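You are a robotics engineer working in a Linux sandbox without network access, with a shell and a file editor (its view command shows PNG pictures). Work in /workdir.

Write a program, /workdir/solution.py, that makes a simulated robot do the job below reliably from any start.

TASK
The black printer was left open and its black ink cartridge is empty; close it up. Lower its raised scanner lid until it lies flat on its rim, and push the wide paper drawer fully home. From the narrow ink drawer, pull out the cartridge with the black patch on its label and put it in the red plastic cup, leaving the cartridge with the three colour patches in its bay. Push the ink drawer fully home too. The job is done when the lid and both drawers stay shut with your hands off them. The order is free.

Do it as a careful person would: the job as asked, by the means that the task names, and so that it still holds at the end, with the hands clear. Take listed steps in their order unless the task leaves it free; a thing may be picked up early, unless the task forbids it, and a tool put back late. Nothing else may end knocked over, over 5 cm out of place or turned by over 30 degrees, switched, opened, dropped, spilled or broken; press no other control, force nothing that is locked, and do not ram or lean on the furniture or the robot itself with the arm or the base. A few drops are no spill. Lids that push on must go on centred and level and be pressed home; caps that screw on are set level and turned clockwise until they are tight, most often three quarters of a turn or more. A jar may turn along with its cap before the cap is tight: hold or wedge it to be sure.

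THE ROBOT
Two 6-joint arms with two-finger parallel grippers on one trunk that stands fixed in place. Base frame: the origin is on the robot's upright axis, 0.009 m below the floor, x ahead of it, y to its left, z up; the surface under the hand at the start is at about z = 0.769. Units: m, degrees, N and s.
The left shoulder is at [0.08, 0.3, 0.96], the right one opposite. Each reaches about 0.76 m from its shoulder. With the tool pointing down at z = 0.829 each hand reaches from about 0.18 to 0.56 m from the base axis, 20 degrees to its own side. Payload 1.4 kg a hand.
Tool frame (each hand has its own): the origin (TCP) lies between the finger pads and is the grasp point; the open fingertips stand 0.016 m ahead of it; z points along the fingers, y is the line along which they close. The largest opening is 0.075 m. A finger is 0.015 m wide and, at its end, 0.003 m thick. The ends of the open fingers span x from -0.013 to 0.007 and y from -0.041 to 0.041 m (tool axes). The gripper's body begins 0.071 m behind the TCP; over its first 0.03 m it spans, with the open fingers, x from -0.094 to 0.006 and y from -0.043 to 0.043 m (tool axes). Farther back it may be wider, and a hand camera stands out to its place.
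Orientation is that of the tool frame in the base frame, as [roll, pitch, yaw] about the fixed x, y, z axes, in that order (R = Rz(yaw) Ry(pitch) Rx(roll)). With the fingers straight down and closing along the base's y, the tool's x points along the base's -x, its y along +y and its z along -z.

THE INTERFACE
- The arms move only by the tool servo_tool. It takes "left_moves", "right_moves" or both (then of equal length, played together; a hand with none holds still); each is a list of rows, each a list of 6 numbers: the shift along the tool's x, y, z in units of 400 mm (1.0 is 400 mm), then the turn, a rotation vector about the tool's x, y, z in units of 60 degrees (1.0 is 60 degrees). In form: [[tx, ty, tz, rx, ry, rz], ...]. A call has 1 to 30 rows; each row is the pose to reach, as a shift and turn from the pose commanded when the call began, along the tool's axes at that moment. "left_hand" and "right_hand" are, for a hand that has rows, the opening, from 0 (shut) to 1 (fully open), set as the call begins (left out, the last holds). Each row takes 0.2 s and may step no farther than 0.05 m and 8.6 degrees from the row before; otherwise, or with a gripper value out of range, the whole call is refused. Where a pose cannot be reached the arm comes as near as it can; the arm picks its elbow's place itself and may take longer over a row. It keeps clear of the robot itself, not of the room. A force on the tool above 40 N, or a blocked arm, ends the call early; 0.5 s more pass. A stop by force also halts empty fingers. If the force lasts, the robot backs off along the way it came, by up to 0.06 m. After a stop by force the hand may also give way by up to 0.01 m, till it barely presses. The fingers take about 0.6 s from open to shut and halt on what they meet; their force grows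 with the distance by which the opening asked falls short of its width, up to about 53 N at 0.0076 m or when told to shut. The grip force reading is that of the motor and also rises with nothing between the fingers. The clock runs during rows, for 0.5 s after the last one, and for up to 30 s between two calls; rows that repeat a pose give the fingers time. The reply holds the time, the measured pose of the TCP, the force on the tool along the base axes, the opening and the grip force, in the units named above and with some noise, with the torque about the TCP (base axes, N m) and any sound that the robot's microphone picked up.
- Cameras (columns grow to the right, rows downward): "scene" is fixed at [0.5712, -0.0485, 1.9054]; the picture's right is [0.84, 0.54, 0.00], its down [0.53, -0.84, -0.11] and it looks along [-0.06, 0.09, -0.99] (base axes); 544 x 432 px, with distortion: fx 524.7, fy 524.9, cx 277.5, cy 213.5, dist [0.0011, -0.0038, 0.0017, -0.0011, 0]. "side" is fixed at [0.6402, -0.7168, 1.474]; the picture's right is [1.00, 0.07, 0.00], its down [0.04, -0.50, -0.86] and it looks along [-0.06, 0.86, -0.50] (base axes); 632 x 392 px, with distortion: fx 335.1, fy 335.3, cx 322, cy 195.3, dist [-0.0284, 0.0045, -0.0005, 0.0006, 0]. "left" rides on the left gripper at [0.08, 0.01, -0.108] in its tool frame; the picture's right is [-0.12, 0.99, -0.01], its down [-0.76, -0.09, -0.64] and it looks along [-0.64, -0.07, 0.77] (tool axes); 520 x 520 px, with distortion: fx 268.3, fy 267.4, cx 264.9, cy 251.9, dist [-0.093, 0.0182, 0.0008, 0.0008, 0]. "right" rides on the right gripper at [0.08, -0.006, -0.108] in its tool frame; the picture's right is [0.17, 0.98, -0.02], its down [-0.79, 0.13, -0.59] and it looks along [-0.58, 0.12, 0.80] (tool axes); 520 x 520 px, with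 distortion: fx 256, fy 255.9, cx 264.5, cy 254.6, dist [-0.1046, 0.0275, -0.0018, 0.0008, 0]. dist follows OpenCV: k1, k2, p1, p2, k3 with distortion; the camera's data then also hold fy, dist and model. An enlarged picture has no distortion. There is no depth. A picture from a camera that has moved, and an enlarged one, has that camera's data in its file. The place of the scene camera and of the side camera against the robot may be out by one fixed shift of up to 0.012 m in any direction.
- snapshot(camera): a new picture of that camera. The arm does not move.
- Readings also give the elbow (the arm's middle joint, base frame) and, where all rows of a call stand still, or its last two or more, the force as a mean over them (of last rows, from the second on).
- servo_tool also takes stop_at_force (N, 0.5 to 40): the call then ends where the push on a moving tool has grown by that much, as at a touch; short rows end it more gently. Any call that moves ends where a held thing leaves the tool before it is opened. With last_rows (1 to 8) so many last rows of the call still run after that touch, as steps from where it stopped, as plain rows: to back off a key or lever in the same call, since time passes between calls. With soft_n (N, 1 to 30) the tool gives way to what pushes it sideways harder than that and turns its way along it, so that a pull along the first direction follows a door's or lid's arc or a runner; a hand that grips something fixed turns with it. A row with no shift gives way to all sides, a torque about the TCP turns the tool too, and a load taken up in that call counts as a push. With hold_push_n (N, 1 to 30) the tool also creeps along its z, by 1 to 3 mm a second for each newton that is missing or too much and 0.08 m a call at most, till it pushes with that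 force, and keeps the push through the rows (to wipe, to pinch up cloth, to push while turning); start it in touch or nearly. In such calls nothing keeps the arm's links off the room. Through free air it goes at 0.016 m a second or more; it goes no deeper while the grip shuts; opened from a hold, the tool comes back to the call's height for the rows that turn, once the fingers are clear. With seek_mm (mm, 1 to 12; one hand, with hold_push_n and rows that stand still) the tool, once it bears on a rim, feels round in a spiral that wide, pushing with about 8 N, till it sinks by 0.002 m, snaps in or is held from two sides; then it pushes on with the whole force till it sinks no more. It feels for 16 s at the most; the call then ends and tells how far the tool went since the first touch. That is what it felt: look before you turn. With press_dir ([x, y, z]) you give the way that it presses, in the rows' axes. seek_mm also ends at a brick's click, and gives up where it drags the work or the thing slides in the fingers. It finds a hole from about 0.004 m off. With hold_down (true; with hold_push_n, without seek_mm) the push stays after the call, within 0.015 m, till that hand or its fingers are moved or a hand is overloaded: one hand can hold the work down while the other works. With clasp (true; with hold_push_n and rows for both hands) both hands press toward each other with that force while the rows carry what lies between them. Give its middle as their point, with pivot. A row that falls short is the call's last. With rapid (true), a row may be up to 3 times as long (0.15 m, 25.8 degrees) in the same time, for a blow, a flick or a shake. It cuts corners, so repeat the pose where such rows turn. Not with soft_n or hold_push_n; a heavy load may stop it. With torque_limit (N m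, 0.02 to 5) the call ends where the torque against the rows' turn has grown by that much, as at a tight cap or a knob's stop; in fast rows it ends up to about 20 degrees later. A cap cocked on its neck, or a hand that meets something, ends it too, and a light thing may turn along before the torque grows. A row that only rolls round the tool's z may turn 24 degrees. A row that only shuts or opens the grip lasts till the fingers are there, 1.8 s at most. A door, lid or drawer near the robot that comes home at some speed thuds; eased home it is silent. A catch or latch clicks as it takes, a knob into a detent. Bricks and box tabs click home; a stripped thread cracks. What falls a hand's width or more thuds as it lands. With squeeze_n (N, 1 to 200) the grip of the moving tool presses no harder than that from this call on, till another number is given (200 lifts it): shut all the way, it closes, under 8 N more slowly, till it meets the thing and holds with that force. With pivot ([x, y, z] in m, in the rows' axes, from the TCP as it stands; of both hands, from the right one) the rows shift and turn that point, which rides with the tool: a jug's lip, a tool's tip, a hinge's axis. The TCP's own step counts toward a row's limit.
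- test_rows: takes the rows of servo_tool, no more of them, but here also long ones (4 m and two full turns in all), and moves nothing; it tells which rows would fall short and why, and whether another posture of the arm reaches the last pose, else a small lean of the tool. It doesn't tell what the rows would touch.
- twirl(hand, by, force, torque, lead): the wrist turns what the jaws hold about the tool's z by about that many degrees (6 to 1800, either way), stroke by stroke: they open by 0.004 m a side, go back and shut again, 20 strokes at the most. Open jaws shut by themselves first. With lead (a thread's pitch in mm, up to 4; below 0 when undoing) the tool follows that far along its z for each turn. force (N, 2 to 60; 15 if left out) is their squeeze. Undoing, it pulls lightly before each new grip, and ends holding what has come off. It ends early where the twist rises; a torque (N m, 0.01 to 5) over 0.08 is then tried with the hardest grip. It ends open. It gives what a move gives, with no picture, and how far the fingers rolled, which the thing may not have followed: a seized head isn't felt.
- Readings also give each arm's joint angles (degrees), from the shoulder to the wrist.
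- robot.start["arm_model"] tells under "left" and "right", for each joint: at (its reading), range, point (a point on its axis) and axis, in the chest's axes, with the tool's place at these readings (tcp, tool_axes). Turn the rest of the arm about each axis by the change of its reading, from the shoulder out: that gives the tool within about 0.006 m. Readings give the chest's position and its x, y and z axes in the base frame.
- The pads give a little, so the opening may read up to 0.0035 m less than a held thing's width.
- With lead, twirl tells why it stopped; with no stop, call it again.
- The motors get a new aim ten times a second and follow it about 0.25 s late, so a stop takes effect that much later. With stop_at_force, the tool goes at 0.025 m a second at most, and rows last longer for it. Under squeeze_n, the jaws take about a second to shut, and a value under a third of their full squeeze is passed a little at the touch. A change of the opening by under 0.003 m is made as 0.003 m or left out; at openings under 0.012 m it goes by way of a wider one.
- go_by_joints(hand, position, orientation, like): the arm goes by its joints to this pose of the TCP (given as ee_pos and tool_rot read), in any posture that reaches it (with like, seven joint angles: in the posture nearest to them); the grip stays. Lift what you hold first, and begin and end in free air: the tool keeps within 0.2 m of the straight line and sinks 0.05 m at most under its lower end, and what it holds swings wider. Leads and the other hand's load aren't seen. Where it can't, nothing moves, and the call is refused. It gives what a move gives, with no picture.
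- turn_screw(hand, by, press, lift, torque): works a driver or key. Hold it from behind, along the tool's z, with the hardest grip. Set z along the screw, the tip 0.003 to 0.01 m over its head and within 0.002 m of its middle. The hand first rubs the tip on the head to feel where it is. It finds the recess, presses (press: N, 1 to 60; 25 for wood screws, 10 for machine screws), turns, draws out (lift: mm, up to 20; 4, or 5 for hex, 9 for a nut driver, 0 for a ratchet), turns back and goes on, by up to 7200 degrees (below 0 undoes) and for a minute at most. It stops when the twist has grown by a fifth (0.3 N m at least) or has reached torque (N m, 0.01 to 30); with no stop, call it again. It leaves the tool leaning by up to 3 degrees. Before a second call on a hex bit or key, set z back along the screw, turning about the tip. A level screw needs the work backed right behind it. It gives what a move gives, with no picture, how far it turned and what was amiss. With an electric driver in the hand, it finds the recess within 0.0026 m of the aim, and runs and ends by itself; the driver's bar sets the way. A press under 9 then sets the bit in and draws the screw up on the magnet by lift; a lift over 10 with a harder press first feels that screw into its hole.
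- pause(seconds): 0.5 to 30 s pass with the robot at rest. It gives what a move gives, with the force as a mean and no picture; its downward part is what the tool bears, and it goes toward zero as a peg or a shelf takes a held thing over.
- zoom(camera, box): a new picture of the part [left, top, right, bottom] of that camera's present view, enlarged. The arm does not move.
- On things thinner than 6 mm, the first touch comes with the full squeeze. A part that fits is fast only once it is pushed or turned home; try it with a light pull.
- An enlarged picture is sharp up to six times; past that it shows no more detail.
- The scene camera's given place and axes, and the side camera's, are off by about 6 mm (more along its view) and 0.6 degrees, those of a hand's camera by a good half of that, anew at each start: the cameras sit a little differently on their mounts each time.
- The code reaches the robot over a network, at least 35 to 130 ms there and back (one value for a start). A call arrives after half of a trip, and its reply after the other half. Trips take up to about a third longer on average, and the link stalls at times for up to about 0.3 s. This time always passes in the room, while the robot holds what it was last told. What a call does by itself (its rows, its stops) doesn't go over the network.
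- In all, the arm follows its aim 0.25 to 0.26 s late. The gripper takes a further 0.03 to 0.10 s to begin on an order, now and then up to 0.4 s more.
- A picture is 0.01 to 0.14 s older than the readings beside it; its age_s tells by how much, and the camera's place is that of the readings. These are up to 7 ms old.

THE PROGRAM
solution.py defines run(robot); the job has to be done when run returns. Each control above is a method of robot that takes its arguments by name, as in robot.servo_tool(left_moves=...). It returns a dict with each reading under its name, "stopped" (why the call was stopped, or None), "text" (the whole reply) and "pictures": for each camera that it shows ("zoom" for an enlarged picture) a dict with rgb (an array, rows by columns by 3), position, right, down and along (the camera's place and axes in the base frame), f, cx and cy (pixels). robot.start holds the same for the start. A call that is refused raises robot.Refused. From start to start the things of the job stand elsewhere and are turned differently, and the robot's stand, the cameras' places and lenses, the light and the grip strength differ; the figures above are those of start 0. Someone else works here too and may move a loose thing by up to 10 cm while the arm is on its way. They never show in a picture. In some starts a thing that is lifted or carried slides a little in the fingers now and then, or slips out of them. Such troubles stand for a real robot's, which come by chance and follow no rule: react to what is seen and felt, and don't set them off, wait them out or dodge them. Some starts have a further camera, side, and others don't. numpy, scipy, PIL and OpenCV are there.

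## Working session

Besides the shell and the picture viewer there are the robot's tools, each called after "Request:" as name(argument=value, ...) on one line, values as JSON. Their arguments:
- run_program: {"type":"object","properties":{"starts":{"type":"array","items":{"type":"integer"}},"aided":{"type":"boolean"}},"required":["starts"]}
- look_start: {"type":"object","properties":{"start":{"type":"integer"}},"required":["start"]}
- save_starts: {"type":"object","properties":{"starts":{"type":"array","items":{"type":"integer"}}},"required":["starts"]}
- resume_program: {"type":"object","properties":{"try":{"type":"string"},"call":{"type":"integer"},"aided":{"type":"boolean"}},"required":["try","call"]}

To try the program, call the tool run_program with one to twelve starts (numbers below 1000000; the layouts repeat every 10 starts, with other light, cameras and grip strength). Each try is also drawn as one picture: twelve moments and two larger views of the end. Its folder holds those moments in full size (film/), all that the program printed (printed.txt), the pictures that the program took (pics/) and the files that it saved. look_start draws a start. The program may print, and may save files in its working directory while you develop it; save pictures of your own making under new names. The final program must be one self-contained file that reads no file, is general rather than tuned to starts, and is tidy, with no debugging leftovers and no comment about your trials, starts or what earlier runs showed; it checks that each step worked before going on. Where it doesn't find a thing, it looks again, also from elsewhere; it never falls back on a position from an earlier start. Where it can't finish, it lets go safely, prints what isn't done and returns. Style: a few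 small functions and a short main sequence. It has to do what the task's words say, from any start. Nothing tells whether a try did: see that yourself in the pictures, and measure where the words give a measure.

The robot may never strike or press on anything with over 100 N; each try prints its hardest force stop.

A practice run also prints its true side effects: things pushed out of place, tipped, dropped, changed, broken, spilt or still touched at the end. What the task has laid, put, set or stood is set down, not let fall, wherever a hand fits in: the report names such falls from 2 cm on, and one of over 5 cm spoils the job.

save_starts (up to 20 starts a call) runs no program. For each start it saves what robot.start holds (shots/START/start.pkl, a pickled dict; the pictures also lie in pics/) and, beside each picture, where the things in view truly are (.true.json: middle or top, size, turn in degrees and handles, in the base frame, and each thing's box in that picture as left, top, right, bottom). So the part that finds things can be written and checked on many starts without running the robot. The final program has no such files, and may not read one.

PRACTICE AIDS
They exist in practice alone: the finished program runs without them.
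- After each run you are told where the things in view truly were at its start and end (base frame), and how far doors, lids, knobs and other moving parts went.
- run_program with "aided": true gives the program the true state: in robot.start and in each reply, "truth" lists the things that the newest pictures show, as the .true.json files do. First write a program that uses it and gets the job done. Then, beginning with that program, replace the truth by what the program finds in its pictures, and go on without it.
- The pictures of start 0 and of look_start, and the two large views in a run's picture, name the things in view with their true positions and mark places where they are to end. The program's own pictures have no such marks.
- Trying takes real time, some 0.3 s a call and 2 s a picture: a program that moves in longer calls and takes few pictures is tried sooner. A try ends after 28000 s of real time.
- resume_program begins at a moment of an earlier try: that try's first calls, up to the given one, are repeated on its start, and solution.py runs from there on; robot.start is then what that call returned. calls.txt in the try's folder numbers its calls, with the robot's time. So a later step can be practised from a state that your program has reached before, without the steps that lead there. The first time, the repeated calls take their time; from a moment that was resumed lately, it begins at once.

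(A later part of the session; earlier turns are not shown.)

```bash
cd /workdir/dev && cat src/10* src/20*
```

```text
"""Close up the printer: black cartridge into the cup, both drawers home, lid down.

The printer is found in a fixed camera and then measured again by the camera of
each hand that works on it, which also gives the error of that arm's readings.
Lengths are in m, angles in degrees, forces in N.
"""
import contextlib
import copy
import itertools

import cv2
import numpy as np
from scipy.ndimage import map_coordinates, uniform_filter1d
from scipy.optimize import least_squares
from scipy.spatial.transform import Rotation

UP = np.array([0.0, 0.0, 1.0])
ROUGH_DESK_Z = 0.765

# The printer's shape. Its frame lies on the desk under the middle of its front:
# u runs into the printer, v to the left of one who faces it, z up.
BAYS_V = (-0.1416, -0.1722)
INK_V, INK_TRAVEL = -0.157, 0.1
CARTRIDGE_U = 0.053  # with the ink drawer shut
CARTRIDGE_TOP = 0.066
CARTRIDGE = np.array([0.052, 0.022, 0.046])
LABEL = (0.046, 0.0203)
PATCH = (0.0101, 0.0158)
PATCH_U = 0.0144
PAPER_U, PAPER_WIDTH, PAPER_Z = 0.0082, 0.216, 0.0185  # with the paper drawer shut
DISPLAY_CORNERS = [(-0.0336, -0.116, 0.1008), (-0.0065, -0.116, 0.113),
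                   (-0.0065, -0.0505, 0.113), (-0.0336, -0.0505, 0.1008)]
PANEL_U = -0.042  # the key panel's front edge, which overhangs beside the ink drawer
HINGE = np.array([0.322, 0.0, 0.135])
LID_LENGTH, LID_HALF_WIDTH, LID_TOP = 0.322, 0.192, 0.005
LID_TRAVEL = 70.0
LID_REACH = 0.3  # from the hinge to where the lid is pressed
DRAWER_FRONTS = {"ink": (-0.002, 0.0, 0.058), "paper": (-0.011, 0.0, 0.016)}
PUSH_STRIPS_V = {"ink": [(-0.168, -0.156)], "paper": [(-0.102, -0.09), (0.09, 0.102)], "lid": [(-0.16, 0.16)]}
CROWDED_DESK = ((-0.01, -1.0, -1.0), (1.0, -0.2, 0.12))  # beside the printer, where only the fingers may go

CUP_RADIUS, CUP_FOOT_RADIUS, CUP_HEIGHT = 0.038, 0.024, 0.069

# A finger's outer edge on the camera's side, in the tool frame, with the hand shut.
FINGER_OUTLINE = np.array([(0.0065, 0.0005, 0.016), (0.0065, 0.003, 0.016), (0.0065, 0.0036, 0.013),
                           (0.0065, 0.0079, -0.0116), (0.0065, 0.0182, -0.036)])


class Trouble(Exception):
    """A step cannot be done."""


def unit(v):
    return v / np.linalg.norm(v, axis=-1, keepdims=True)


def turn(vector):
    """Rotation matrix of a rotation vector in degrees."""
    return Rotation.from_rotvec(vector, degrees=True).as_matrix()


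def turn_vector(matrix):
    return Rotation.from_matrix(matrix).as_rotvec(degrees=True)


def heading(v):
    return np.degrees(np.arctan2(v[1], v[0]))


def grid(*axes):
    """All combinations of the given values, one to a row."""
    return np.array(list(itertools.product(*axes)), float)


# ---------------------------------------------------------------- pictures

class View:
    """A picture with its camera's geometry."""

    def __init__(self, picture):
        self.rgb = cv2.GaussianBlur(np.asarray(picture["rgb"], np.float32), (0, 0), 0.6)
        self.white = self.rgb.min(axis=2)
        self.place = np.array(picture["position"], float)
        axes = np.array([picture["right"], picture["down"], picture["along"]]).T
        self.axes = Rotation.from_matrix(axes).as_matrix()
        self.f = np.array([picture["f"], picture.get("fy", picture["f"])])
        self.centre = np.array([picture["cx"], picture["cy"]])
        self.dist = np.array(picture.get("dist", np.zeros(5)), float)
        self.size = np.array(self.white.shape[::-1])

    def project(self, points):
        q = (points - self.place) @ self.axes
        x, y = (np.clip(q[..., i] / np.maximum(q[..., 2], 1e-3), -1.7, 1.7) for i in (0, 1))
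        k1, k2, p1, p2 = self.dist[:4]
        r = x * x + y * y
        gain = 1 + k1 * r + k2 * r * r
        return np.stack([x * gain + 2 * p1 * x * y + p2 * (r + 2 * x * x),
                         y * gain + 2 * p2 * x * y + p1 * (r + 2 * y * y)], -1) * self.f + self.centre

    def rays(self, pixels):
        lens = np.array([[self.f[0], 0, self.centre[0]], [0, self.f[1], self.centre[1]], [0, 0, 1]])
        xy = cv2.undistortPoints(np.array(pixels, float).reshape(-1, 1, 2), lens, self.dist)[:, 0]
        return unit(np.c_[xy, np.ones(len(xy))] @ self.axes.T)

    def on_level(self, pixels, z):
        rays = self.rays(pixels)
        return self.place + rays * (z - self.place[2]) / rays[:, 2:]

    def scale(self, point):
        """Pixels per metre at a point."""
        return self.f[0] / max((point - self.place) @ self.axes[:, 2], 0.02)

    def box(self, points):
        """The part of the picture that holds the points."""
        pixels = self.project(points)
        low = np.clip(pixels.min(axis=0) - 6, 0, self.size - 40)
        return [int(n) for n in (*low, *np.clip(pixels.max(axis=0) + 6, low + 40, self.size))]


def sample(image, pixels):
    return map_coordinates(image, [pixels[..., 1], pixels[..., 0]], order=1, cval=np.nan)


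def take_picture(robot, camera, box=None):
    if box is None:
        return View(robot.snapshot(camera=camera)["pictures"][camera])
    return View(robot.zoom(camera=camera, box=box)["pictures"]["zoom"])


def placed(edges, origin, axes=np.eye(3)):
    """Edges, each a point with the ways along it and to its bright side, moved into another frame."""
    return edges @ axes.T + np.outer((1, 0, 0), origin)


def find_edges(view, image, edges, reach):
    """The dark-to-bright step nearest to each expected edge: which were found, their pixels and normals."""
    pixels, ahead, bright = (view.project(edges[:, 0] + 1e-3 * way) for way in (0, edges[:, 1], edges[:, 2]))
    normals = unit(ahead - pixels + 1e-9)[:, ::-1] * (1, -1)
    normals *= np.sign(np.sum(normals * (bright - pixels), axis=1, keepdims=True))
    steps = np.arange(-np.ceil(reach) - 1, np.ceil(reach) + 1.1, 0.25)
    profile = sample(image, pixels[:, None] + steps[:, None] * normals[:, None])
    rise, steps = np.nan_to_num(profile[:, 8:] - profile[:, :-8]), steps[4:-4]
    peak = np.argmax(rise * (1 - 0.4 * (steps / steps[-1]) ** 2), axis=1)
    height = rise[np.arange(len(rise)), peak]
    weight = np.maximum(rise - 0.6 * height[:, None], 0) * (abs(steps - steps[peak, None]) < 2) + 1e-9
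    found = (height > 6) & (peak > 0) & (peak < len(steps) - 1)
    return found, pixels + (weight @ steps / weight.sum(axis=1))[:, None] * normals, normals


def fit_outline(view, image, outline, spread, reaches):
    """The x, within about its spread, for which the edges outline(x) lie on those of an image.

    Edges are sought within each of the reaches in turn. Also tells for each if it is met; NaN out of sight.
    """
    x = np.zeros(len(spread))
    scale = view.scale(outline(x)[:, 0].mean(axis=0))
    for reach in np.maximum(2, scale * np.array(reaches)):
        found, pixels, normals = find_edges(view, image, outline(x), reach)

        def misses(x):
            return np.sum((view.project(outline(x)[:, 0]) - pixels) * normals, axis=1)

        for _ in range(3):
            weight = found / (1 + (misses(x) / (0.3 * reach)) ** 2)
            x = least_squares(lambda y: np.r_[misses(y * spread) * weight, y], x / spread).x * spread
    met = found & (abs(misses(x)) < max(1, 0.0007 * scale))
    return x, np.where(np.isfinite(sample(image, pixels)), met, np.nan)


# ---------------------------------------------------------------- finding the printer

def label_pairs():
    """(bright, dark) pairs of points on and beside the labels, from the point between them."""
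    pairs = []
    for v, s in grid((-0.0153, 0.0153), (-1, 1)):
        pairs += [[(u, v + s * 0.007, 0), (u, v + s * 0.015, 0)] for u in (-0.016, -0.004, 0.004, 0.016)]
        pairs += [[(0, v + s * 0.005, 0), (s * 0.032, v, 0)], [(s * 0.019, v, 0), (s * 0.031, v, 0)]]
    return np.array(pairs)


def paper_pairs(u):
    """The same for the paper, with its front edge u behind the point between the labels."""
    pairs = [[(0.006, v, 0), (-0.006, v, 0)] for v in np.linspace(-0.1, 0.1, 11)]
    pairs += [[(d, s * 0.101, 0), (d, s * 0.114, 0)] for d, s in grid((0.006, 0.012, 0.018), (-1, 1))]
    return np.array(pairs) + (u, -INK_V, PAPER_Z - CARTRIDGE_TOP)


def bright_spots(view, scale):
    """Pixels of bright things no wider than a label."""
    size, step = int(0.035 * scale) | 1, max(1, int(0.003 * scale))
    around = cv2.morphologyEx(view.white, cv2.MORPH_OPEN, np.ones((size, size)))
    mask = view.white + 25 > 1.5 * (around + 25)
    mask[0, 0] = True
    return np.argwhere(mask[::step, ::step])[:, ::-1] * float(step)


def match_front(view, guesses):
    """Of (places between the labels, printer axes), the one that best explains the picture."""
    level = np.log(view.white + 25)

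    def contrast(places, axes, pairs):
        points = places[:, None] + pairs.reshape(-1, 3) @ np.swapaxes(axes, -1, -2)
        values = sample(level, view.project(points))
        return np.nan_to_num(np.tanh(values[:, ::2] - values[:, 1::2])).mean(axis=1)

    kept = []
    for places, axes in guesses:
        score = contrast(places, axes, label_pairs())
        best = np.argsort(-score)[:25]
        kept.append((score[best], places[best], np.broadcast_to(axes, (len(places), 3, 3))[best]))
    score, places, axes = (np.concatenate(column) for column in zip(*kept))
    gaps = np.arange(-0.085, 0.02, 0.004)
    paper = np.array([contrast(places, axes, paper_pairs(u)) for u in gaps])
    best = np.argmax(score + paper.max(axis=0))
    if score[best] < 0.45 or paper[:, best].max() < 0.4:
        raise Trouble("the printer's drawers are not seen")
    return places[best], axes[best], gaps[paper[:, best].argmax()]


def rectangle(u, v, z, size):
    return [(u + a * size[0] / 2, v + b * size[1] / 2, z) for a, b in ((-1, -1), (1, -1), (1, 1), (-1, 1))]


def edge_points(corners, sides=(0, 1, 2, 3), spacing=0.003, bright=1):
    """Edges along sides of a counter-clockwise quadrangle that is brighter (1) or darker (-1) than its ground."""
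    corners = np.array(corners)
    normal = bright * unit(np.cross(corners[1] - corners[0], corners[3] - corners[0]))
    rows = []
    for a, b in ((corners[i], corners[(i + 1) % 4]) for i in sides):
        points = np.linspace(a, b, max(3, int(np.linalg.norm(b - a) / spacing)) + 2)[1:-1]
        rows += [(point, unit(b - a), np.cross(normal, unit(b - a))) for point in points]
    return np.array(rows)


class Printer:
    """Where the printer stands and how far its parts are open."""

    def __init__(self, origin, axes, ink, paper):
        self.origin, self.axes, self.ink, self.paper = origin, axes, ink, paper
        self.lid = LID_TRAVEL  # until it is measured
        self.black_bay, self.seated = 0, True
        self.patch_ends = None

    def point(self, local):
        return self.origin + np.asarray(local, float) @ self.axes.T

    def local(self, points):
        return (points - self.origin) @ self.axes

    def label(self, v=None):
        """The middle of the black cartridge's label, or the point level with it at v."""
        return np.array([CARTRIDGE_U - self.ink, BAYS_V[self.black_bay] if v is None else v, CARTRIDGE_TOP])

    def gap(self, part):
        """How far the fingertip has to go to shut "ink", "paper" or "lid"."""
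        return np.radians(self.lid) * LID_REACH if part == "lid" else getattr(self, part)

    def with_gap(self, part, gap):
        changed = copy.copy(self)
        setattr(changed, part, np.degrees(gap / LID_REACH) if part == "lid" else gap)
        return changed

    def push_spot(self, part, v, gap):
        """Where the fingertip bears on a part that is open by gap, and the way that it pushes."""
        if part == "lid":
            lid_axes = turn([0, np.degrees(gap / LID_REACH), 0])
            spot, way = HINGE + lid_axes @ (-LID_REACH, 0, LID_TOP), -lid_axes[:, 2]
        else:
            spot, way = np.array(DRAWER_FRONTS[part]) - (gap, 0, 0), (1, 0, 0)
        return self.point(spot + np.multiply.outer(v, (0, 1, 0))), self.axes @ way

    def label_edges(self, bay):
        """The outlines of a label and, once it is known, of its patch, from the label's middle."""
        outlines = [edge_points(rectangle(0, 0, 0, LABEL))]
        if self.patch_ends:
            outlines.append(edge_points(rectangle(self.patch_ends[bay] * PATCH_U, 0, 0, PATCH), spacing=0.002, bright=-1))
        return outlines

    def edges(self):
        """Sharp edges with the drawers shut, of the display, black cartridge, colour cartridge and paper."""
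        black, colour = ([placed(part, (CARTRIDGE_U, BAYS_V[bay], CARTRIDGE_TOP)) for part in self.label_edges(bay)]
                         for bay in (self.black_bay, 1 - self.black_bay))
        paper = edge_points(rectangle(PAPER_U + 0.012, 0, PAPER_Z, (0.024, PAPER_WIDTH)), (0, 2, 3), 0.004)
        display = edge_points(DISPLAY_CORNERS, spacing=0.005, bright=-1)
        return [display, np.vstack(black) if self.seated else colour[0], colour[-1], paper]


def fit_front(view, printer, origin, axes, slack, reaches):
    """Refine the printer's pose in a picture: origin, axes, both drawers' openings, shares of its edges met.

    slack tells how far the first guess may be off in height, level, ink drawer and paper drawer.
    """
    parts, pivot = printer.edges(), printer.label()
    height, level, ink, paper = slack

    def pose(x):
        new_axes = turn(x[3:6]) @ axes
        return origin + axes @ pivot + x[:3] - new_axes @ pivot, new_axes

    def outline(x):
        shifts = [(0, 0, 0), (-printer.ink - x[6], 0, 0), (x[8] - printer.ink - x[6], x[9], 0),
                  (-printer.paper - x[7], x[10], 0)]
        return placed(np.vstack([placed(part, shift) for part, shift in zip(parts, shifts)]), *pose(x))

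    spread = (0.05, 0.05, height, level, level, 10, ink, paper, 0.0007, 0.0005, 0.001)
    x, met = fit_outline(view, view.white, outline, spread, reaches)
    shares = [np.nansum(m) / max(np.isfinite(m).sum(), 15) for m in np.split(met, np.cumsum([*map(len, parts)])[:3])]
    return (*pose(x), printer.ink + x[6], printer.paper + x[7], shares)


def read_labels(view, printer):
    """Which bay holds the black cartridge, and at which end each label has its patches."""
    ends, colourful = [], []
    for v in BAYS_V:
        spots = printer.label(v) + grid((-PATCH_U, PATCH_U), (-0.0054, 0, 0.0054), (0,))
        pixels = view.project(printer.point(spots[:, None] + grid((-0.003, 0, 0.003), (-0.001, 0, 0.001), (0,))))
        colours = np.stack([sample(view.rgb[..., c], pixels).mean(axis=1) for c in range(3)], -1).reshape(2, 3, 3)
        end = int(np.argmin(colours.min(axis=2).mean(axis=1)))
        hues = colours[end] - colours[end].mean(axis=1, keepdims=True)
        ends.append(2 * end - 1)
        colourful.append(hues.std(axis=0).mean())
    if not max(colourful) > 2 * min(colourful) + 3:
        raise Trouble("the cartridges' labels cannot be told apart")
    return int(np.argmin(colourful)), ends


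def label_near(view, edges, guesses, axes):
    """The middle of the label with these edges near one of the guessed places, or None."""
    def fit(guess):
        x, met = fit_outline(view, view.white, lambda x: placed(edges, guess + x[:3], turn(x[3:]) @ axes),
                             (0.01, 0.01, 0.002, 5, 5, 5), (0.007, 0.004, 0.002, 0.001))
        return np.mean(met == 1), guess + x[:3]

    met, middle = max(map(fit, guesses), key=lambda result: result[0])
    return middle if met > 0.65 else None


def lid_angle(view, printer):
    """The angle at which the lid's front edge ends the printer's dark outline in a picture from the front; or None."""
    angles = np.arange(-3, LID_TRAVEL + 3, 0.5)
    edge = grid((-LID_LENGTH,), np.linspace(-0.17, 0.17, 35), (LID_TOP,))
    level = sample(np.log(view.white + 15), view.project(printer.point(HINGE + edge @ turn(np.outer(-angles, (0, 1, 0))))))
    rise = np.nan_to_num(np.tanh(level[6:] - level[:-6]))
    score = rise.sum(axis=1) / np.maximum(np.count_nonzero(rise, axis=1), 15)
    return angles[score.argmax() + 4] if score.max() > 0.4 else None


def printer_in(view):
    """The printer, roughly, as a fixed camera shows it."""
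    label_z = ROUGH_DESK_Z + CARTRIDGE_TOP
    places = view.on_level(bright_spots(view, view.scale(view.on_level(view.centre, label_z)[0])), label_z)
    middle, axes, gap = match_front(view, [(places, turn(UP * yaw)) for yaw in range(-111, 112, 3)])
    ink = 0.96 * INK_TRAVEL
    printer = Printer(None, axes, ink, PAPER_U - (CARTRIDGE_U - ink) - gap)
    printer.origin = middle - axes @ printer.label(INK_V)
    return printer


def printer_near(view, printer):
    """The printer's origin and axes, roughly, in a hand's picture whose pose is some degrees out."""
    sight = printer.point(printer.label(INK_V)) - view.place
    rays = view.rays(bright_spots(view, view.scale(view.place + sight)))
    rays = np.vstack([unit(sight), rays[rays @ unit(sight) > np.cos(np.radians(20))]])
    swing = turn(np.degrees(np.cross(unit(sight), rays)) / 2)
    guesses = [(view.place + rays * np.linalg.norm(sight) * stretch, swing @ turn(unit(sight) * roll) @ printer.axes)
               for stretch, roll in grid((0.86, 0.93, 1, 1.07, 1.15), range(-9, 10, 3))]
    middle, axes, _ = match_front(view, guesses)
    return middle - axes @ printer.label(INK_V), axes


def camera_shift(view, place, axes, opening):
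    """How far a hand's camera sits from its given place (tool axes), by its fingers' outline; or None."""
    rows = []
    for side, (i, count) in itertools.product((1, -1), ((0, 3), (2, 12), (3, 10))):
        a, b = (FINGER_OUTLINE[i:i + 2] + (0, opening / 2, 0)) * (1, side, 1)
        rows += [(p, unit(b - a), np.cross((side, 0, 0), unit(b - a))) for p in np.linspace(a, b, count + 2)[1:-1]]
    shift, met = fit_outline(view, view.white, lambda x: placed(np.array(rows), place - axes @ x, axes),
                             (0.01, 0.01, 0.01), (0.01, 0.006, 0.004, 0.002, 0.001))
    return shift if np.mean(met == 1) > 0.8 else None
```

```bash
cd /workdir/dev && cat src/30* src/40* src/50*
```

```text
# ---------------------------------------------------------------- finding the cup and a fallen cartridge

class Cup:
    """A cone that stands at foot; size is its width against the usual one."""

    def __init__(self, foot, size=1.0):
        self.foot, self.size = foot, size
        self.rim = foot + CUP_HEIGHT * UP
        self.seat = self.rim - 0.029 * UP  # just over where the cartridge's underside meets its wall
        self.radius = CUP_RADIUS * size

    def edges(self):
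        """The circles of its rim and foot."""
        out = turn(np.outer(range(0, 360, 6), UP))[:, 0]
        points = np.vstack([self.rim + self.radius * out, self.foot + CUP_FOOT_RADIUS * self.size * out[::2]])
        out = np.vstack([out, out[::2]])
        return np.stack([points, np.cross(UP, out), unit((self.rim + self.foot) / 2 - points)], axis=1)


def fit_cup(view, cup, spread):
    """Refine a cup by its outline in a picture; also gives the share of the outline that is met."""
    hull = cv2.convexHull(view.project(cup.edges()[:, 0]).astype(np.float32), returnPoints=False).ravel()

    def moved(x):
        return Cup(cup.foot + x[:3], cup.size + x[3])

    x, met = fit_outline(view, view.rgb[..., 0] - view.rgb[..., 1], lambda x: moved(x).edges()[hull],
                         spread, (0.02, 0.01, 0.004, 0.002))
    return moved(x), np.mean(met == 1)


def red_mask(view):
    red, green, blue = np.moveaxis(view.rgb, 2, 0)
    return cv2.medianBlur(((red > 2.5 * green + 12) & (red > blue)).astype(np.uint8), 3)


def cup_in(view, desk_z, size=None):
    """The cup as a picture shows it, or None. Its distance follows from its size, if given, or the desk's height."""
    _, _, stats, middles = cv2.connectedComponentsWithStats(red_mask(view))
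    for k in [k + 1 for k in np.argsort(-stats[1:, 4])[:3] if stats[k + 1, 4] > 100]:
        cup = Cup(view.on_level(middles[k], desk_z + 0.045)[0] - 0.045 * UP, size or 1)
        for _ in range(2):
            cup, met = fit_cup(view, cup, (0.03, 0.03, 0.015, 0.001) if size else (0.03, 0.03, 0.0005, 0.1))
        if met > 0.5 and abs(cup.size - 1) < 0.2 and abs(cup.foot[2] - desk_z) < 0.025:
            return cup
    return None


def is_filled(view, cup):
    """Whether something that is not red lies in the cup; None where its rim is hidden."""
    out = turn(np.outer(range(0, 360, 6), UP))[:, 0] * cup.radius
    pixels = view.project(cup.rim + np.multiply.outer((0.93, 0.55, 0.4, 0.25), out))
    red = sample(view.rgb[..., 0] - 1.6 * view.rgb[..., 1], pixels) > 5
    return None if red[0].mean() < 0.8 else bool(red[1:].mean() < 0.65)


def fallen_in(view, before, around, free):
    """Spot on the desk, heading and size of the outline, new in a view, that is most like the cartridge's; or None.

    It is sought around a point, at the spots for which free(spots) holds.
    """
    change = np.log(view.rgb + 15) - np.log(before.rgb + 15)
    change[cv2.dilate(red_mask(view) | red_mask(before), np.ones((5, 5))) > 0] = 0
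    plane = 0.002 * grid(range(-150, 150), range(-150, 150), (0,)).reshape(300, 300, 3)
    matches = []
    for yaw, size in itertools.product(range(0, 180, 6), (CARTRIDGE, CARTRIDGE[[0, 2, 1]])):
        spots = around + plane @ turn(yaw * UP).T
        image = cv2.remap(change, view.project(spots + size[2] * UP).astype(np.float32), None, cv2.INTER_LINEAR)
        half, score = np.rint(size[:2] / 0.004).astype(int), 1.0 * free(spots)
        for axis in (0, 1):
            step = np.tanh((np.roll(image, 1, axis) - np.roll(image, -1, axis)) / 0.2)
            sharp = np.linalg.norm(uniform_filter1d(step, 2 * half[1 - axis] - 1, 1 - axis), axis=2)
            score *= (np.roll(sharp, half[axis], axis) * np.roll(sharp, -half[axis], axis)) ** 0.25
        matches.append((score.max(), spots.reshape(-1, 3)[score.argmax()], yaw, size))
    score, *match = max(matches, key=lambda match: match[0])
    return match if score > 0.6 else None

# ---------------------------------------------------------------- the arms' geometry

ARM_BASES = {"left": np.array([0.06, 0.3, 0.96]), "right": np.array([0.06, -0.3, 0.96])}
SHOULDER_OUT, UPPER_ARM, FOREARM, WRIST = 0.02, 0.264, 0.2523, 0.074
FOREARM_BEND = np.radians(13.77)
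WRIST_TO_TCP = np.array([0.0441, 0.0, 0.1666])
JOINT_LOW = np.array([-140, -88, 20, -88, -88, -118])
JOINT_HIGH = np.array([140, 118, 172, 88, 88, 118])
JOINT_STIFFNESS = np.array([80, 80, 80, 12, 10, 10])  # N m / rad
JOINT_DRAG = np.array([0.2, 0.7, 0.5, 0.45, 0.3, 0.3])  # by which a moving joint trails its aim
ERROR_SPREAD = np.array([1, 1, 1, 2.5, 2.5, 2.5, 0.01, 0.01, 0.014])  # of the joints' readings and the base's place
HAND_CAMERA, CLEAR_SIGHT = np.array([0.082, 0.0, -0.107]), np.array([-0.33, 0.0, 0.944])
TIP = np.array([0.0, 0.0, 0.016])
FULL_OPENING = 0.075
# Boxes as seen from an arm's base, with y outward.
TRUNK = ((-0.125, -0.727, -0.13), (0.123, 0.127, -0.062))
PARKED_ARM = ((-0.21, -0.67, 0.0), (0.21, -0.53, 0.42))


def tool_axes(yaw, tilt, roll=0):
    """Fingers down, then leaning by tilt so that they point toward yaw, and rolled about themselves."""
    angles = np.stack(np.broadcast_arrays(yaw, 180 - np.asarray(tilt), roll), -1)
    return Rotation.from_euler("ZYZ", angles.reshape(-1, 3), degrees=True).as_matrix().reshape(*angles.shape, 3)


def skeleton(base, joints):
    """Shoulder, elbow, both wrist joints and the tool's axes for joint angles of shape (..., 6)."""
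    q = np.moveaxis(np.radians(joints), -1, 0)[..., None]
    out = np.cos(q[0]) * (1, 0, 0) + np.sin(q[0]) * (0, 1, 0)

    def lean(angle):
        return out * np.sin(angle) + UP * np.cos(angle)

    pitch = q[1] + q[2] + q[3]
    links = [base + SHOULDER_OUT * out, UPPER_ARM * lean(q[1]),
             FOREARM * lean(q[1] + q[2] - FOREARM_BEND), WRIST * lean(pitch)]
    z = lean(pitch) * np.cos(q[4]) + np.cross(UP, out) * np.sin(q[4])
    x = lean(pitch + np.pi / 2)
    x = x * np.cos(q[5]) + np.cross(z, x) * np.sin(q[5])
    return (*np.cumsum(links, axis=0), np.stack([x, np.cross(z, x), z], -1))


def forward(base, joints):
    *_, wrist, axes = skeleton(base, joints)
    return wrist + axes @ WRIST_TO_TCP, axes


def inverse(base, place, axes):
    """Joint angles for tool poses; where these are too far, the elbow's angle is out of its range."""
    wrist = place - axes @ WRIST_TO_TCP - base
    out = unit(wrist * (1, 1, 0))
    x, y, z = np.moveaxis(axes, -1, 0)
    dip = np.arctan2(-z[..., 2], np.sum(z * out, -1))
    back = out * np.sin(dip)[..., None] + UP * np.cos(dip)[..., None]
    r = np.sum(wrist * out, -1) - SHOULDER_OUT - WRIST * np.cos(dip)
    h = wrist[..., 2] + WRIST * np.sin(dip)
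    span = np.clip(np.hypot(r, h), 0.02, UPPER_ARM + FOREARM - 1e-6)
    lift = np.arctan2(r, h) - np.arccos((UPPER_ARM ** 2 + span ** 2 - FOREARM ** 2) / (2 * UPPER_ARM * span))
    bend = np.arccos((span ** 2 - UPPER_ARM ** 2 - FOREARM ** 2) / (2 * UPPER_ARM * FOREARM)) + FOREARM_BEND
    bend = bend - 5 * abs(np.hypot(r, h) - span)
    return np.degrees(np.stack([np.arctan2(out[..., 1], out[..., 0]), lift, bend, dip + np.pi / 2 - lift - bend,
                                np.arcsin(np.clip(np.cross(out, z)[..., 2], -1, 1)),
                                np.arctan2(np.sum(y * back, -1), -np.sum(x * back, -1))], -1))


def fingertip(base, joints):
    place, axes = forward(base, joints)
    return place + axes @ TIP


def reach_for(base, tip, axes):
    return inverse(base, tip - axes @ TIP, axes)


def give(base, joints, force):
    """By how many degrees the joints give when the fingertip pushes with a force."""
    tips = fingertip(base, joints[..., None, :] + np.vstack([np.zeros(6), np.degrees(1e-4) * np.eye(6)]))
    return np.degrees((tips[..., 1:, :] - tips[..., :1, :]) @ force / 1e-4 / JOINT_STIFFNESS)


def joint_room(joints):
    """Degrees left until a joint is at its end or the wrist over the base; negative for a pose out of reach."""
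    wrist_out = skeleton(np.zeros(3), joints * (0, 1, 1, 1, 1, 1))[3][..., 0]
    return np.minimum(np.minimum(joints - JOINT_LOW, JOINT_HIGH - joints).min(axis=-1), 600 * (wrist_out - 0.05))


def hand_balls(opening, tips=False, load=False):
    """Balls (x, y, z, radius) in the tool frame that cover the hand, and if asked its tips and a held cartridge."""
    balls = [(0.088, y, -0.116, 0.02) for y in (-0.01, 0.01)] + [(x, 0, -0.122, 0.012) for x in (0.01, 0.035, 0.06)]
    balls += [(-0.044, 0, z, 0.032) for z in (-0.11, -0.14, -0.167)]
    balls += [(x, y, -0.088, 0.012) for x, y in grid((-0.083, -0.044, -0.005), (-0.034, 0, 0.034))]
    sections = [(-0.006, -0.022), (-0.014, -0.03), (-0.029, -0.043), (-0.044, -0.06), (-0.056, -0.08), (-0.066, -0.096)]
    for z, back in sections + tips * [(0.016, -0.003), (0.005, -0.013)]:
        outside = opening / 2 + np.interp(z, (-0.05, -0.012, 0.016), (0.024, 0.008, 0.003))
        balls += [(x, y, z, 0) for x, y in grid((back, back / 2, 0.007), (-outside, outside))]
    return np.array(balls + load * [(x, 0, z, 0.016) for x, z in ((0.017, 0.03), (0, 0.052), (-0.018, 0.037))])


def outside(*beyond):
    """Signed distance from a body, given how far a point lies beyond each of its bounds."""
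    return np.linalg.norm(np.maximum(beyond, 0), axis=0) + np.minimum(np.max(beyond, axis=0), 0)


def box_distance(points, box):
    return outside(*np.moveaxis(np.maximum(np.array(box[0]) - points, points - np.array(box[1])), -1, 0))


def post_distance(points, top, radius):
    return outside(np.linalg.norm((points - top)[..., :2], axis=-1) - radius, points[..., 2] - top[2])


def lid_distance(local, angle):
    """Distance from the lid together with the space under it."""
    u, v, z = np.moveaxis((local - HINGE) @ turn([0, angle, 0]), -1, 0)
    return outside(z - LID_TOP, np.hypot(u, z) - LID_LENGTH, abs(v) - LID_HALF_WIDTH)


def clearance(printer, cup, base, joints, balls):
    """How far the hand and forearm stay from the desk, printer, cup and robot in each posture."""
    _, elbow, knuckle, wrist, axes = skeleton(base, joints)
    hand = wrist[..., None, :] + (balls[:, :3] + WRIST_TO_TCP) @ np.swapaxes(axes, -1, -2)
    back = unit(np.cross(wrist - knuckle, np.cross(UP, wrist - base)))
    arm = [elbow + t * (knuckle - elbow) for t in (0.4, 0.6, 0.8, 1)] + [wrist + 0.055 * back]
    points = np.concatenate([hand, np.stack(arm, -2)], -2)
    radii = np.r_[balls[:, 3], np.full(len(arm), 0.038)]
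    local = printer.local(points)
    boxes = [((0, -0.197, 0), (0.35, 0.197, 0.13)),
             ((PANEL_U, -0.124, 0.087), (0, 0.124, 0.1)),
             ((-0.03, -0.124, 0.087), (0, 0.124, 0.115)),
             ((-0.014 - printer.ink, -0.189, 0), (0, -0.125, 0.044)),
             ((-0.002 - printer.ink, -0.189, 0), (0.003 - printer.ink, -0.125, 0.073)),
             printer.label(BAYS_V[1 - printer.black_bay]) + ((-0.026, 0, -0.046), (0.026, 0, 0)),
             ((-0.026 - printer.paper, -0.12, 0), (0, 0.12, 0.026))]
    own = (points - base) * (1, np.sign(base[1]), 1)
    distances = [box_distance(local, box) for box in boxes]
    distances += [lid_distance(local, printer.lid), local[..., 2], box_distance(local, CROWDED_DESK) + (radii == 0),
                  box_distance(own, TRUNK), box_distance(own, PARKED_ARM), post_distance(own, 0.05 * UP, 0.07)]
    if cup is not None:
        distances.append(post_distance(points, cup.rim, cup.radius + 0.005))
    return (np.min(distances, axis=0) - radii).min(axis=-1)


def strain(printer, cup, base, joints, balls):
    """How cramped each posture is: near 0 with room to spare, over 1 where it will not do."""
    tight = -clearance(printer, cup, base, joints, balls) / 0.01, (2 - joint_room(joints)) / 8
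    return sum(np.exp(np.minimum(t, 0)) + 3 * np.maximum(t, 0) for t in tight)


def plan(cost, low, high):
    """The least cost and its parameters between low and high, by a narrowing random search."""
    low, high = np.array(low, float), np.array(high, float)
    random = np.random.default_rng(0)
    tries = random.uniform(low, high, (120 * len(low), len(low)))
    for spread in (0.15, 0.1, 0.06, 0.03, 0.015, 0):
        costs = cost(tries)
        best = tries[np.argsort(costs)[:10]]
        noise = random.normal(0, spread, (4 * len(low), *best.shape)) * (high - low)
        tries = np.vstack([best, *np.clip(best + noise, low, high)])
    return costs.min(), best[0]


# ---------------------------------------------------------------- moving

PARK = np.array([0.0, -42.0, 106.0, 70.0, 0.0, 0.0])
LOOKOUT = np.array([0.0, -30.0, 120.0, 35.0, 0.0, 0.0])


def in_steps(base, waypoints, speed):
    """Postures after the first waypoint, one for each row of a move at a speed in m/s."""
    path = []
    for start, end in zip(waypoints, waypoints[1:]):
        place, axes = forward(base, np.linspace(start, end, 21))
        shift = np.linalg.norm(np.diff(place, axis=0), axis=1).max()
        angle = np.linalg.norm(turn_vector(axes[1:] @ np.swapaxes(axes[:-1], 1, 2)), axis=1).max()
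        path += list(np.linspace(start, end, int(20 * max(shift / 0.2, angle / 36) / speed) + 2)[1:])
    return path


class Arm:
    """One arm, steered in true joint angles through servo_tool."""

    def __init__(self, robot, side):
        self.robot, self.side = robot, side
        self.base = ARM_BASES[side]  # in the frame in which the fixed camera places things
        self.offsets = np.zeros(6)  # true joint angles less those read
        self.mount = np.zeros(3)  # the camera's true place less the given one
        self.sightings = []
        self.clicked = self.gripping = False
        self.hold = None  # how it carries the cartridge
        self.read(robot.start)
        self.restart()
        view, (place, axes) = View(robot.start["pictures"][side]), self.pose()
        self.camera_place, self.camera_axes = (view.place - place) @ axes, axes.T @ view.axes

    def read(self, reply):
        axes = Rotation.from_euler("xyz", reply[self.side + "_tool_rot"], degrees=True).as_matrix()
        self.reading = inverse(ARM_BASES[self.side], np.array(reply[self.side + "_ee_pos"]), axes)
        self.opening = reply[self.side + "_grip_width"]
        self.clicked |= "click" in reply["text"]

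    def restart(self):
        """Go on from where the arm stands, as the robot does after a stop."""
        self.goal, self.aim = self.joints(), self.reading
        self.lead, self.give = np.zeros((2, 6))  # aimed beyond the goal, for friction and for a push

    def joints(self):
        return self.reading + self.offsets

    def pose(self):
        return forward(self.base, self.joints())

    def tip(self):
        return fingertip(self.base, self.joints())

    def parked(self):
        return abs(self.goal - PARK).max() < 8

    def lag(self):
        """From the fingertip's goal to where it is."""
        return self.tip() - fingertip(self.base, self.goal)

    def move(self, waypoints=(), speed=0.18, rest=1, opening=None, push=(0, 0, 0)):
        """Go through postures, ending with a push of the fingertip, then stand still for some rows."""
        goals = in_steps(self.base, [self.goal, *waypoints], speed) or [self.goal]
        aims = []
        for goal, extra in zip(goals, np.linspace(self.give, give(self.base, goals[-1], push), len(goals) + 1)[1:]):
            self.lead = np.clip(self.lead + 15 * (goal - self.goal), -JOINT_DRAG, JOINT_DRAG)
            self.goal, self.give = goal, extra
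            aims.append(goal - self.offsets + self.lead + extra)
        self.send(aims, rest, opening)

    def send(self, aims, rest=1, opening=None):
        aims = np.array(in_steps(self.base, [self.aim, *aims], 0.22) + rest * aims[-1:])
        grip = {}
        if opening is not None:
            grip, self.gripping = {self.side + "_hand": min(opening / FULL_OPENING, 1)}, opening == 0
        for part in np.split(aims, range(30, len(aims), 30)):
            (from_place, from_axes), (place, axes) = forward(self.base, self.aim), forward(self.base, part)
            rows = np.c_[(place - from_place) @ from_axes / 0.4, turn_vector(from_axes.T @ axes) / 60]
            try:
                reply = self.robot.servo_tool(**{self.side + "_moves": rows.tolist()}, **grip)
            except self.robot.Refused as refusal:
                raise Trouble(f"a move was refused: {refusal}") from refusal
            self.read(reply)
            self.aim = part[-1]
            if reply["stopped"] or "out of reach" in reply["text"]:
                self.restart()
                raise Trouble(f"the {self.side} arm was stopped: {reply['stopped'] or 'out of reach'}")

    def settle(self, tolerance, tries=5):
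        """Correct the aim until the fingertip is at its goal."""
        for _ in range(tries):
            if np.linalg.norm(self.lag()) < tolerance:
                return
            miss = self.goal - self.joints()
            pull = np.clip(self.lead + miss, -2.5, 2.5)
            self.lead = np.where(abs(miss) < 0.07, self.lead, np.where(pull * miss > 0, pull, miss - 0.5 * pull))
            self.send([self.goal - self.offsets + self.lead])

    def slide(self, tip, axes, speed=0.06, **options):
        """Move the fingertip in a straight line."""
        start = fingertip(self.base, self.goal)
        tips = np.linspace(start, tip, int(np.linalg.norm(tip - start) / 0.02) + 2)[1:]
        self.move(reach_for(self.base, tips, axes), speed, **options)

    def view(self):
        """A picture from this hand, set where its camera is known to be."""
        view = take_picture(self.robot, self.side)
        read_axes = view.axes @ self.camera_axes.T
        self.reading = inverse(ARM_BASES[self.side], view.place - read_axes @ self.camera_place, read_axes)
        place, axes = self.pose()
        view.place, view.axes = place + axes @ (self.camera_place + self.mount), axes @ self.camera_axes
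        return view

    def learn(self, place, axes):
        """Fit the joints' offsets and the base to a sighting of the hand's pose and, loosely, to earlier ones."""
        self.sightings.append((self.reading, place, axes))
        readings, places, turns = map(np.array, zip(*self.sightings))
        slack = np.r_[np.full(len(places) - 1, 0.003), 0.0002][:, None]

        def misses(y):
            offsets, shift = np.split(y * ERROR_SPREAD, [6])
            place, axes = forward(ARM_BASES[self.side] + shift, readings + offsets)
            twists = turn_vector(axes @ np.swapaxes(turns, 1, 2))
            return np.r_[((place - places) / slack).ravel(), twists.ravel() / 0.6, y]

        offsets, shift = np.split(least_squares(misses, np.zeros(9)).x * ERROR_SPREAD, [6])
        self.goal, self.offsets, self.base = self.goal + offsets - self.offsets, offsets, ARM_BASES[self.side] + shift


class Room:
    """What is known about the robot and the things on the desk."""

    def __init__(self, robot):
        self.robot = robot
        self.arms = [Arm(robot, side) for side in ARM_BASES]
        self.cameras = [name for name in ("scene", "side") if name in robot.start["pictures"]]
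        self.printer = self.cup = None
        self.before = {}  # the fixed cameras' views before anything is touched

    def able_arms(self):
        """The arms whose errors are known."""
        return [arm for arm in self.arms if arm.sightings]

    def carrier(self):
        return next((arm for arm in self.arms if arm.hold), None)

    def view(self, camera, box=None):
        return take_picture(self.robot, camera, box)

    def from_above(self, points):
        """An enlarged picture of some points from the scene camera."""
        return self.view("scene", self.before["scene"].box(points))

    def strain(self, arm, joints, balls):
        return strain(self.printer, self.cup, arm.base, joints, balls)


def route(room, arm, start, goal):
    """Cost and postures of a way between two postures, with a detour where the straight one comes near to something."""
    balls = hand_balls(arm.opening, tips=True, load=bool(arm.hold))
    ends = np.array([start, goal])
    free_at_ends = clearance(room.printer, room.cup, arm.base, ends, balls)[:, None, None]

    def cost(detours):
        via = ends.mean(axis=0) + detours
        path = np.concatenate([np.linspace(end, via, 13)[1:] for end in ends])
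        away = np.linalg.norm(fingertip(arm.base, path) - fingertip(arm.base, ends)[:, None, None], axis=-1)
        wanted = np.minimum((free_at_ends - 0.003 + 0.15 * away).min(axis=0), 0.028)
        lack = np.maximum(wanted - clearance(room.printer, room.cup, arm.base, path, balls), 0).max(axis=0)
        cramp = np.maximum(min(5, *joint_room(ends)) - joint_room(path).min(axis=0), 0)
        return lack / 0.01 + cramp + np.linalg.norm(detours, axis=-1) / 300

    if cost(np.zeros((1, 6)))[0] < 0.1:
        return 0, [goal]
    least, detour = plan(cost, np.full(6, -45), np.full(6, 45))
    return least, [ends.mean(axis=0) + detour, goal]


def travel(room, arm, goal, **options):
    """Move an arm to a posture through free air, by way of its park if need be, after parking the other one."""
    if goal is not PARK:
        park(room, but=arm)
    legs = [route(room, arm, arm.goal, goal)]
    if legs[0][0] > 0.8 and goal is not PARK:
        legs = [route(room, arm, arm.goal, PARK), route(room, arm, PARK, goal)]
    if max(cost for cost, _ in legs) > 1.5:
        raise Trouble(f"the {arm.side} arm has no free way")
    arm.move([posture for _, postures in legs for posture in postures], **options)


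def park(room, but=None):
    for arm in room.arms:
        if arm is not but and not arm.parked():
            travel(room, arm, PARK)


def back_off(room):
    """Let go of what is not lifted, draw the hands back along their fingers and park them."""
    for arm in room.arms:
        if not arm.parked():
            with contextlib.suppress(Trouble):
                arm.move([arm.joints()], opening=arm.opening + 0.008 if arm.gripping and not arm.hold else None, rest=3)
                axes = arm.pose()[1]
                arm.slide(arm.tip() + 0.06 * (UP if arm.hold else -axes[:, 2]), axes)
    if room.printer:
        with contextlib.suppress(Trouble):
            park(room)
```

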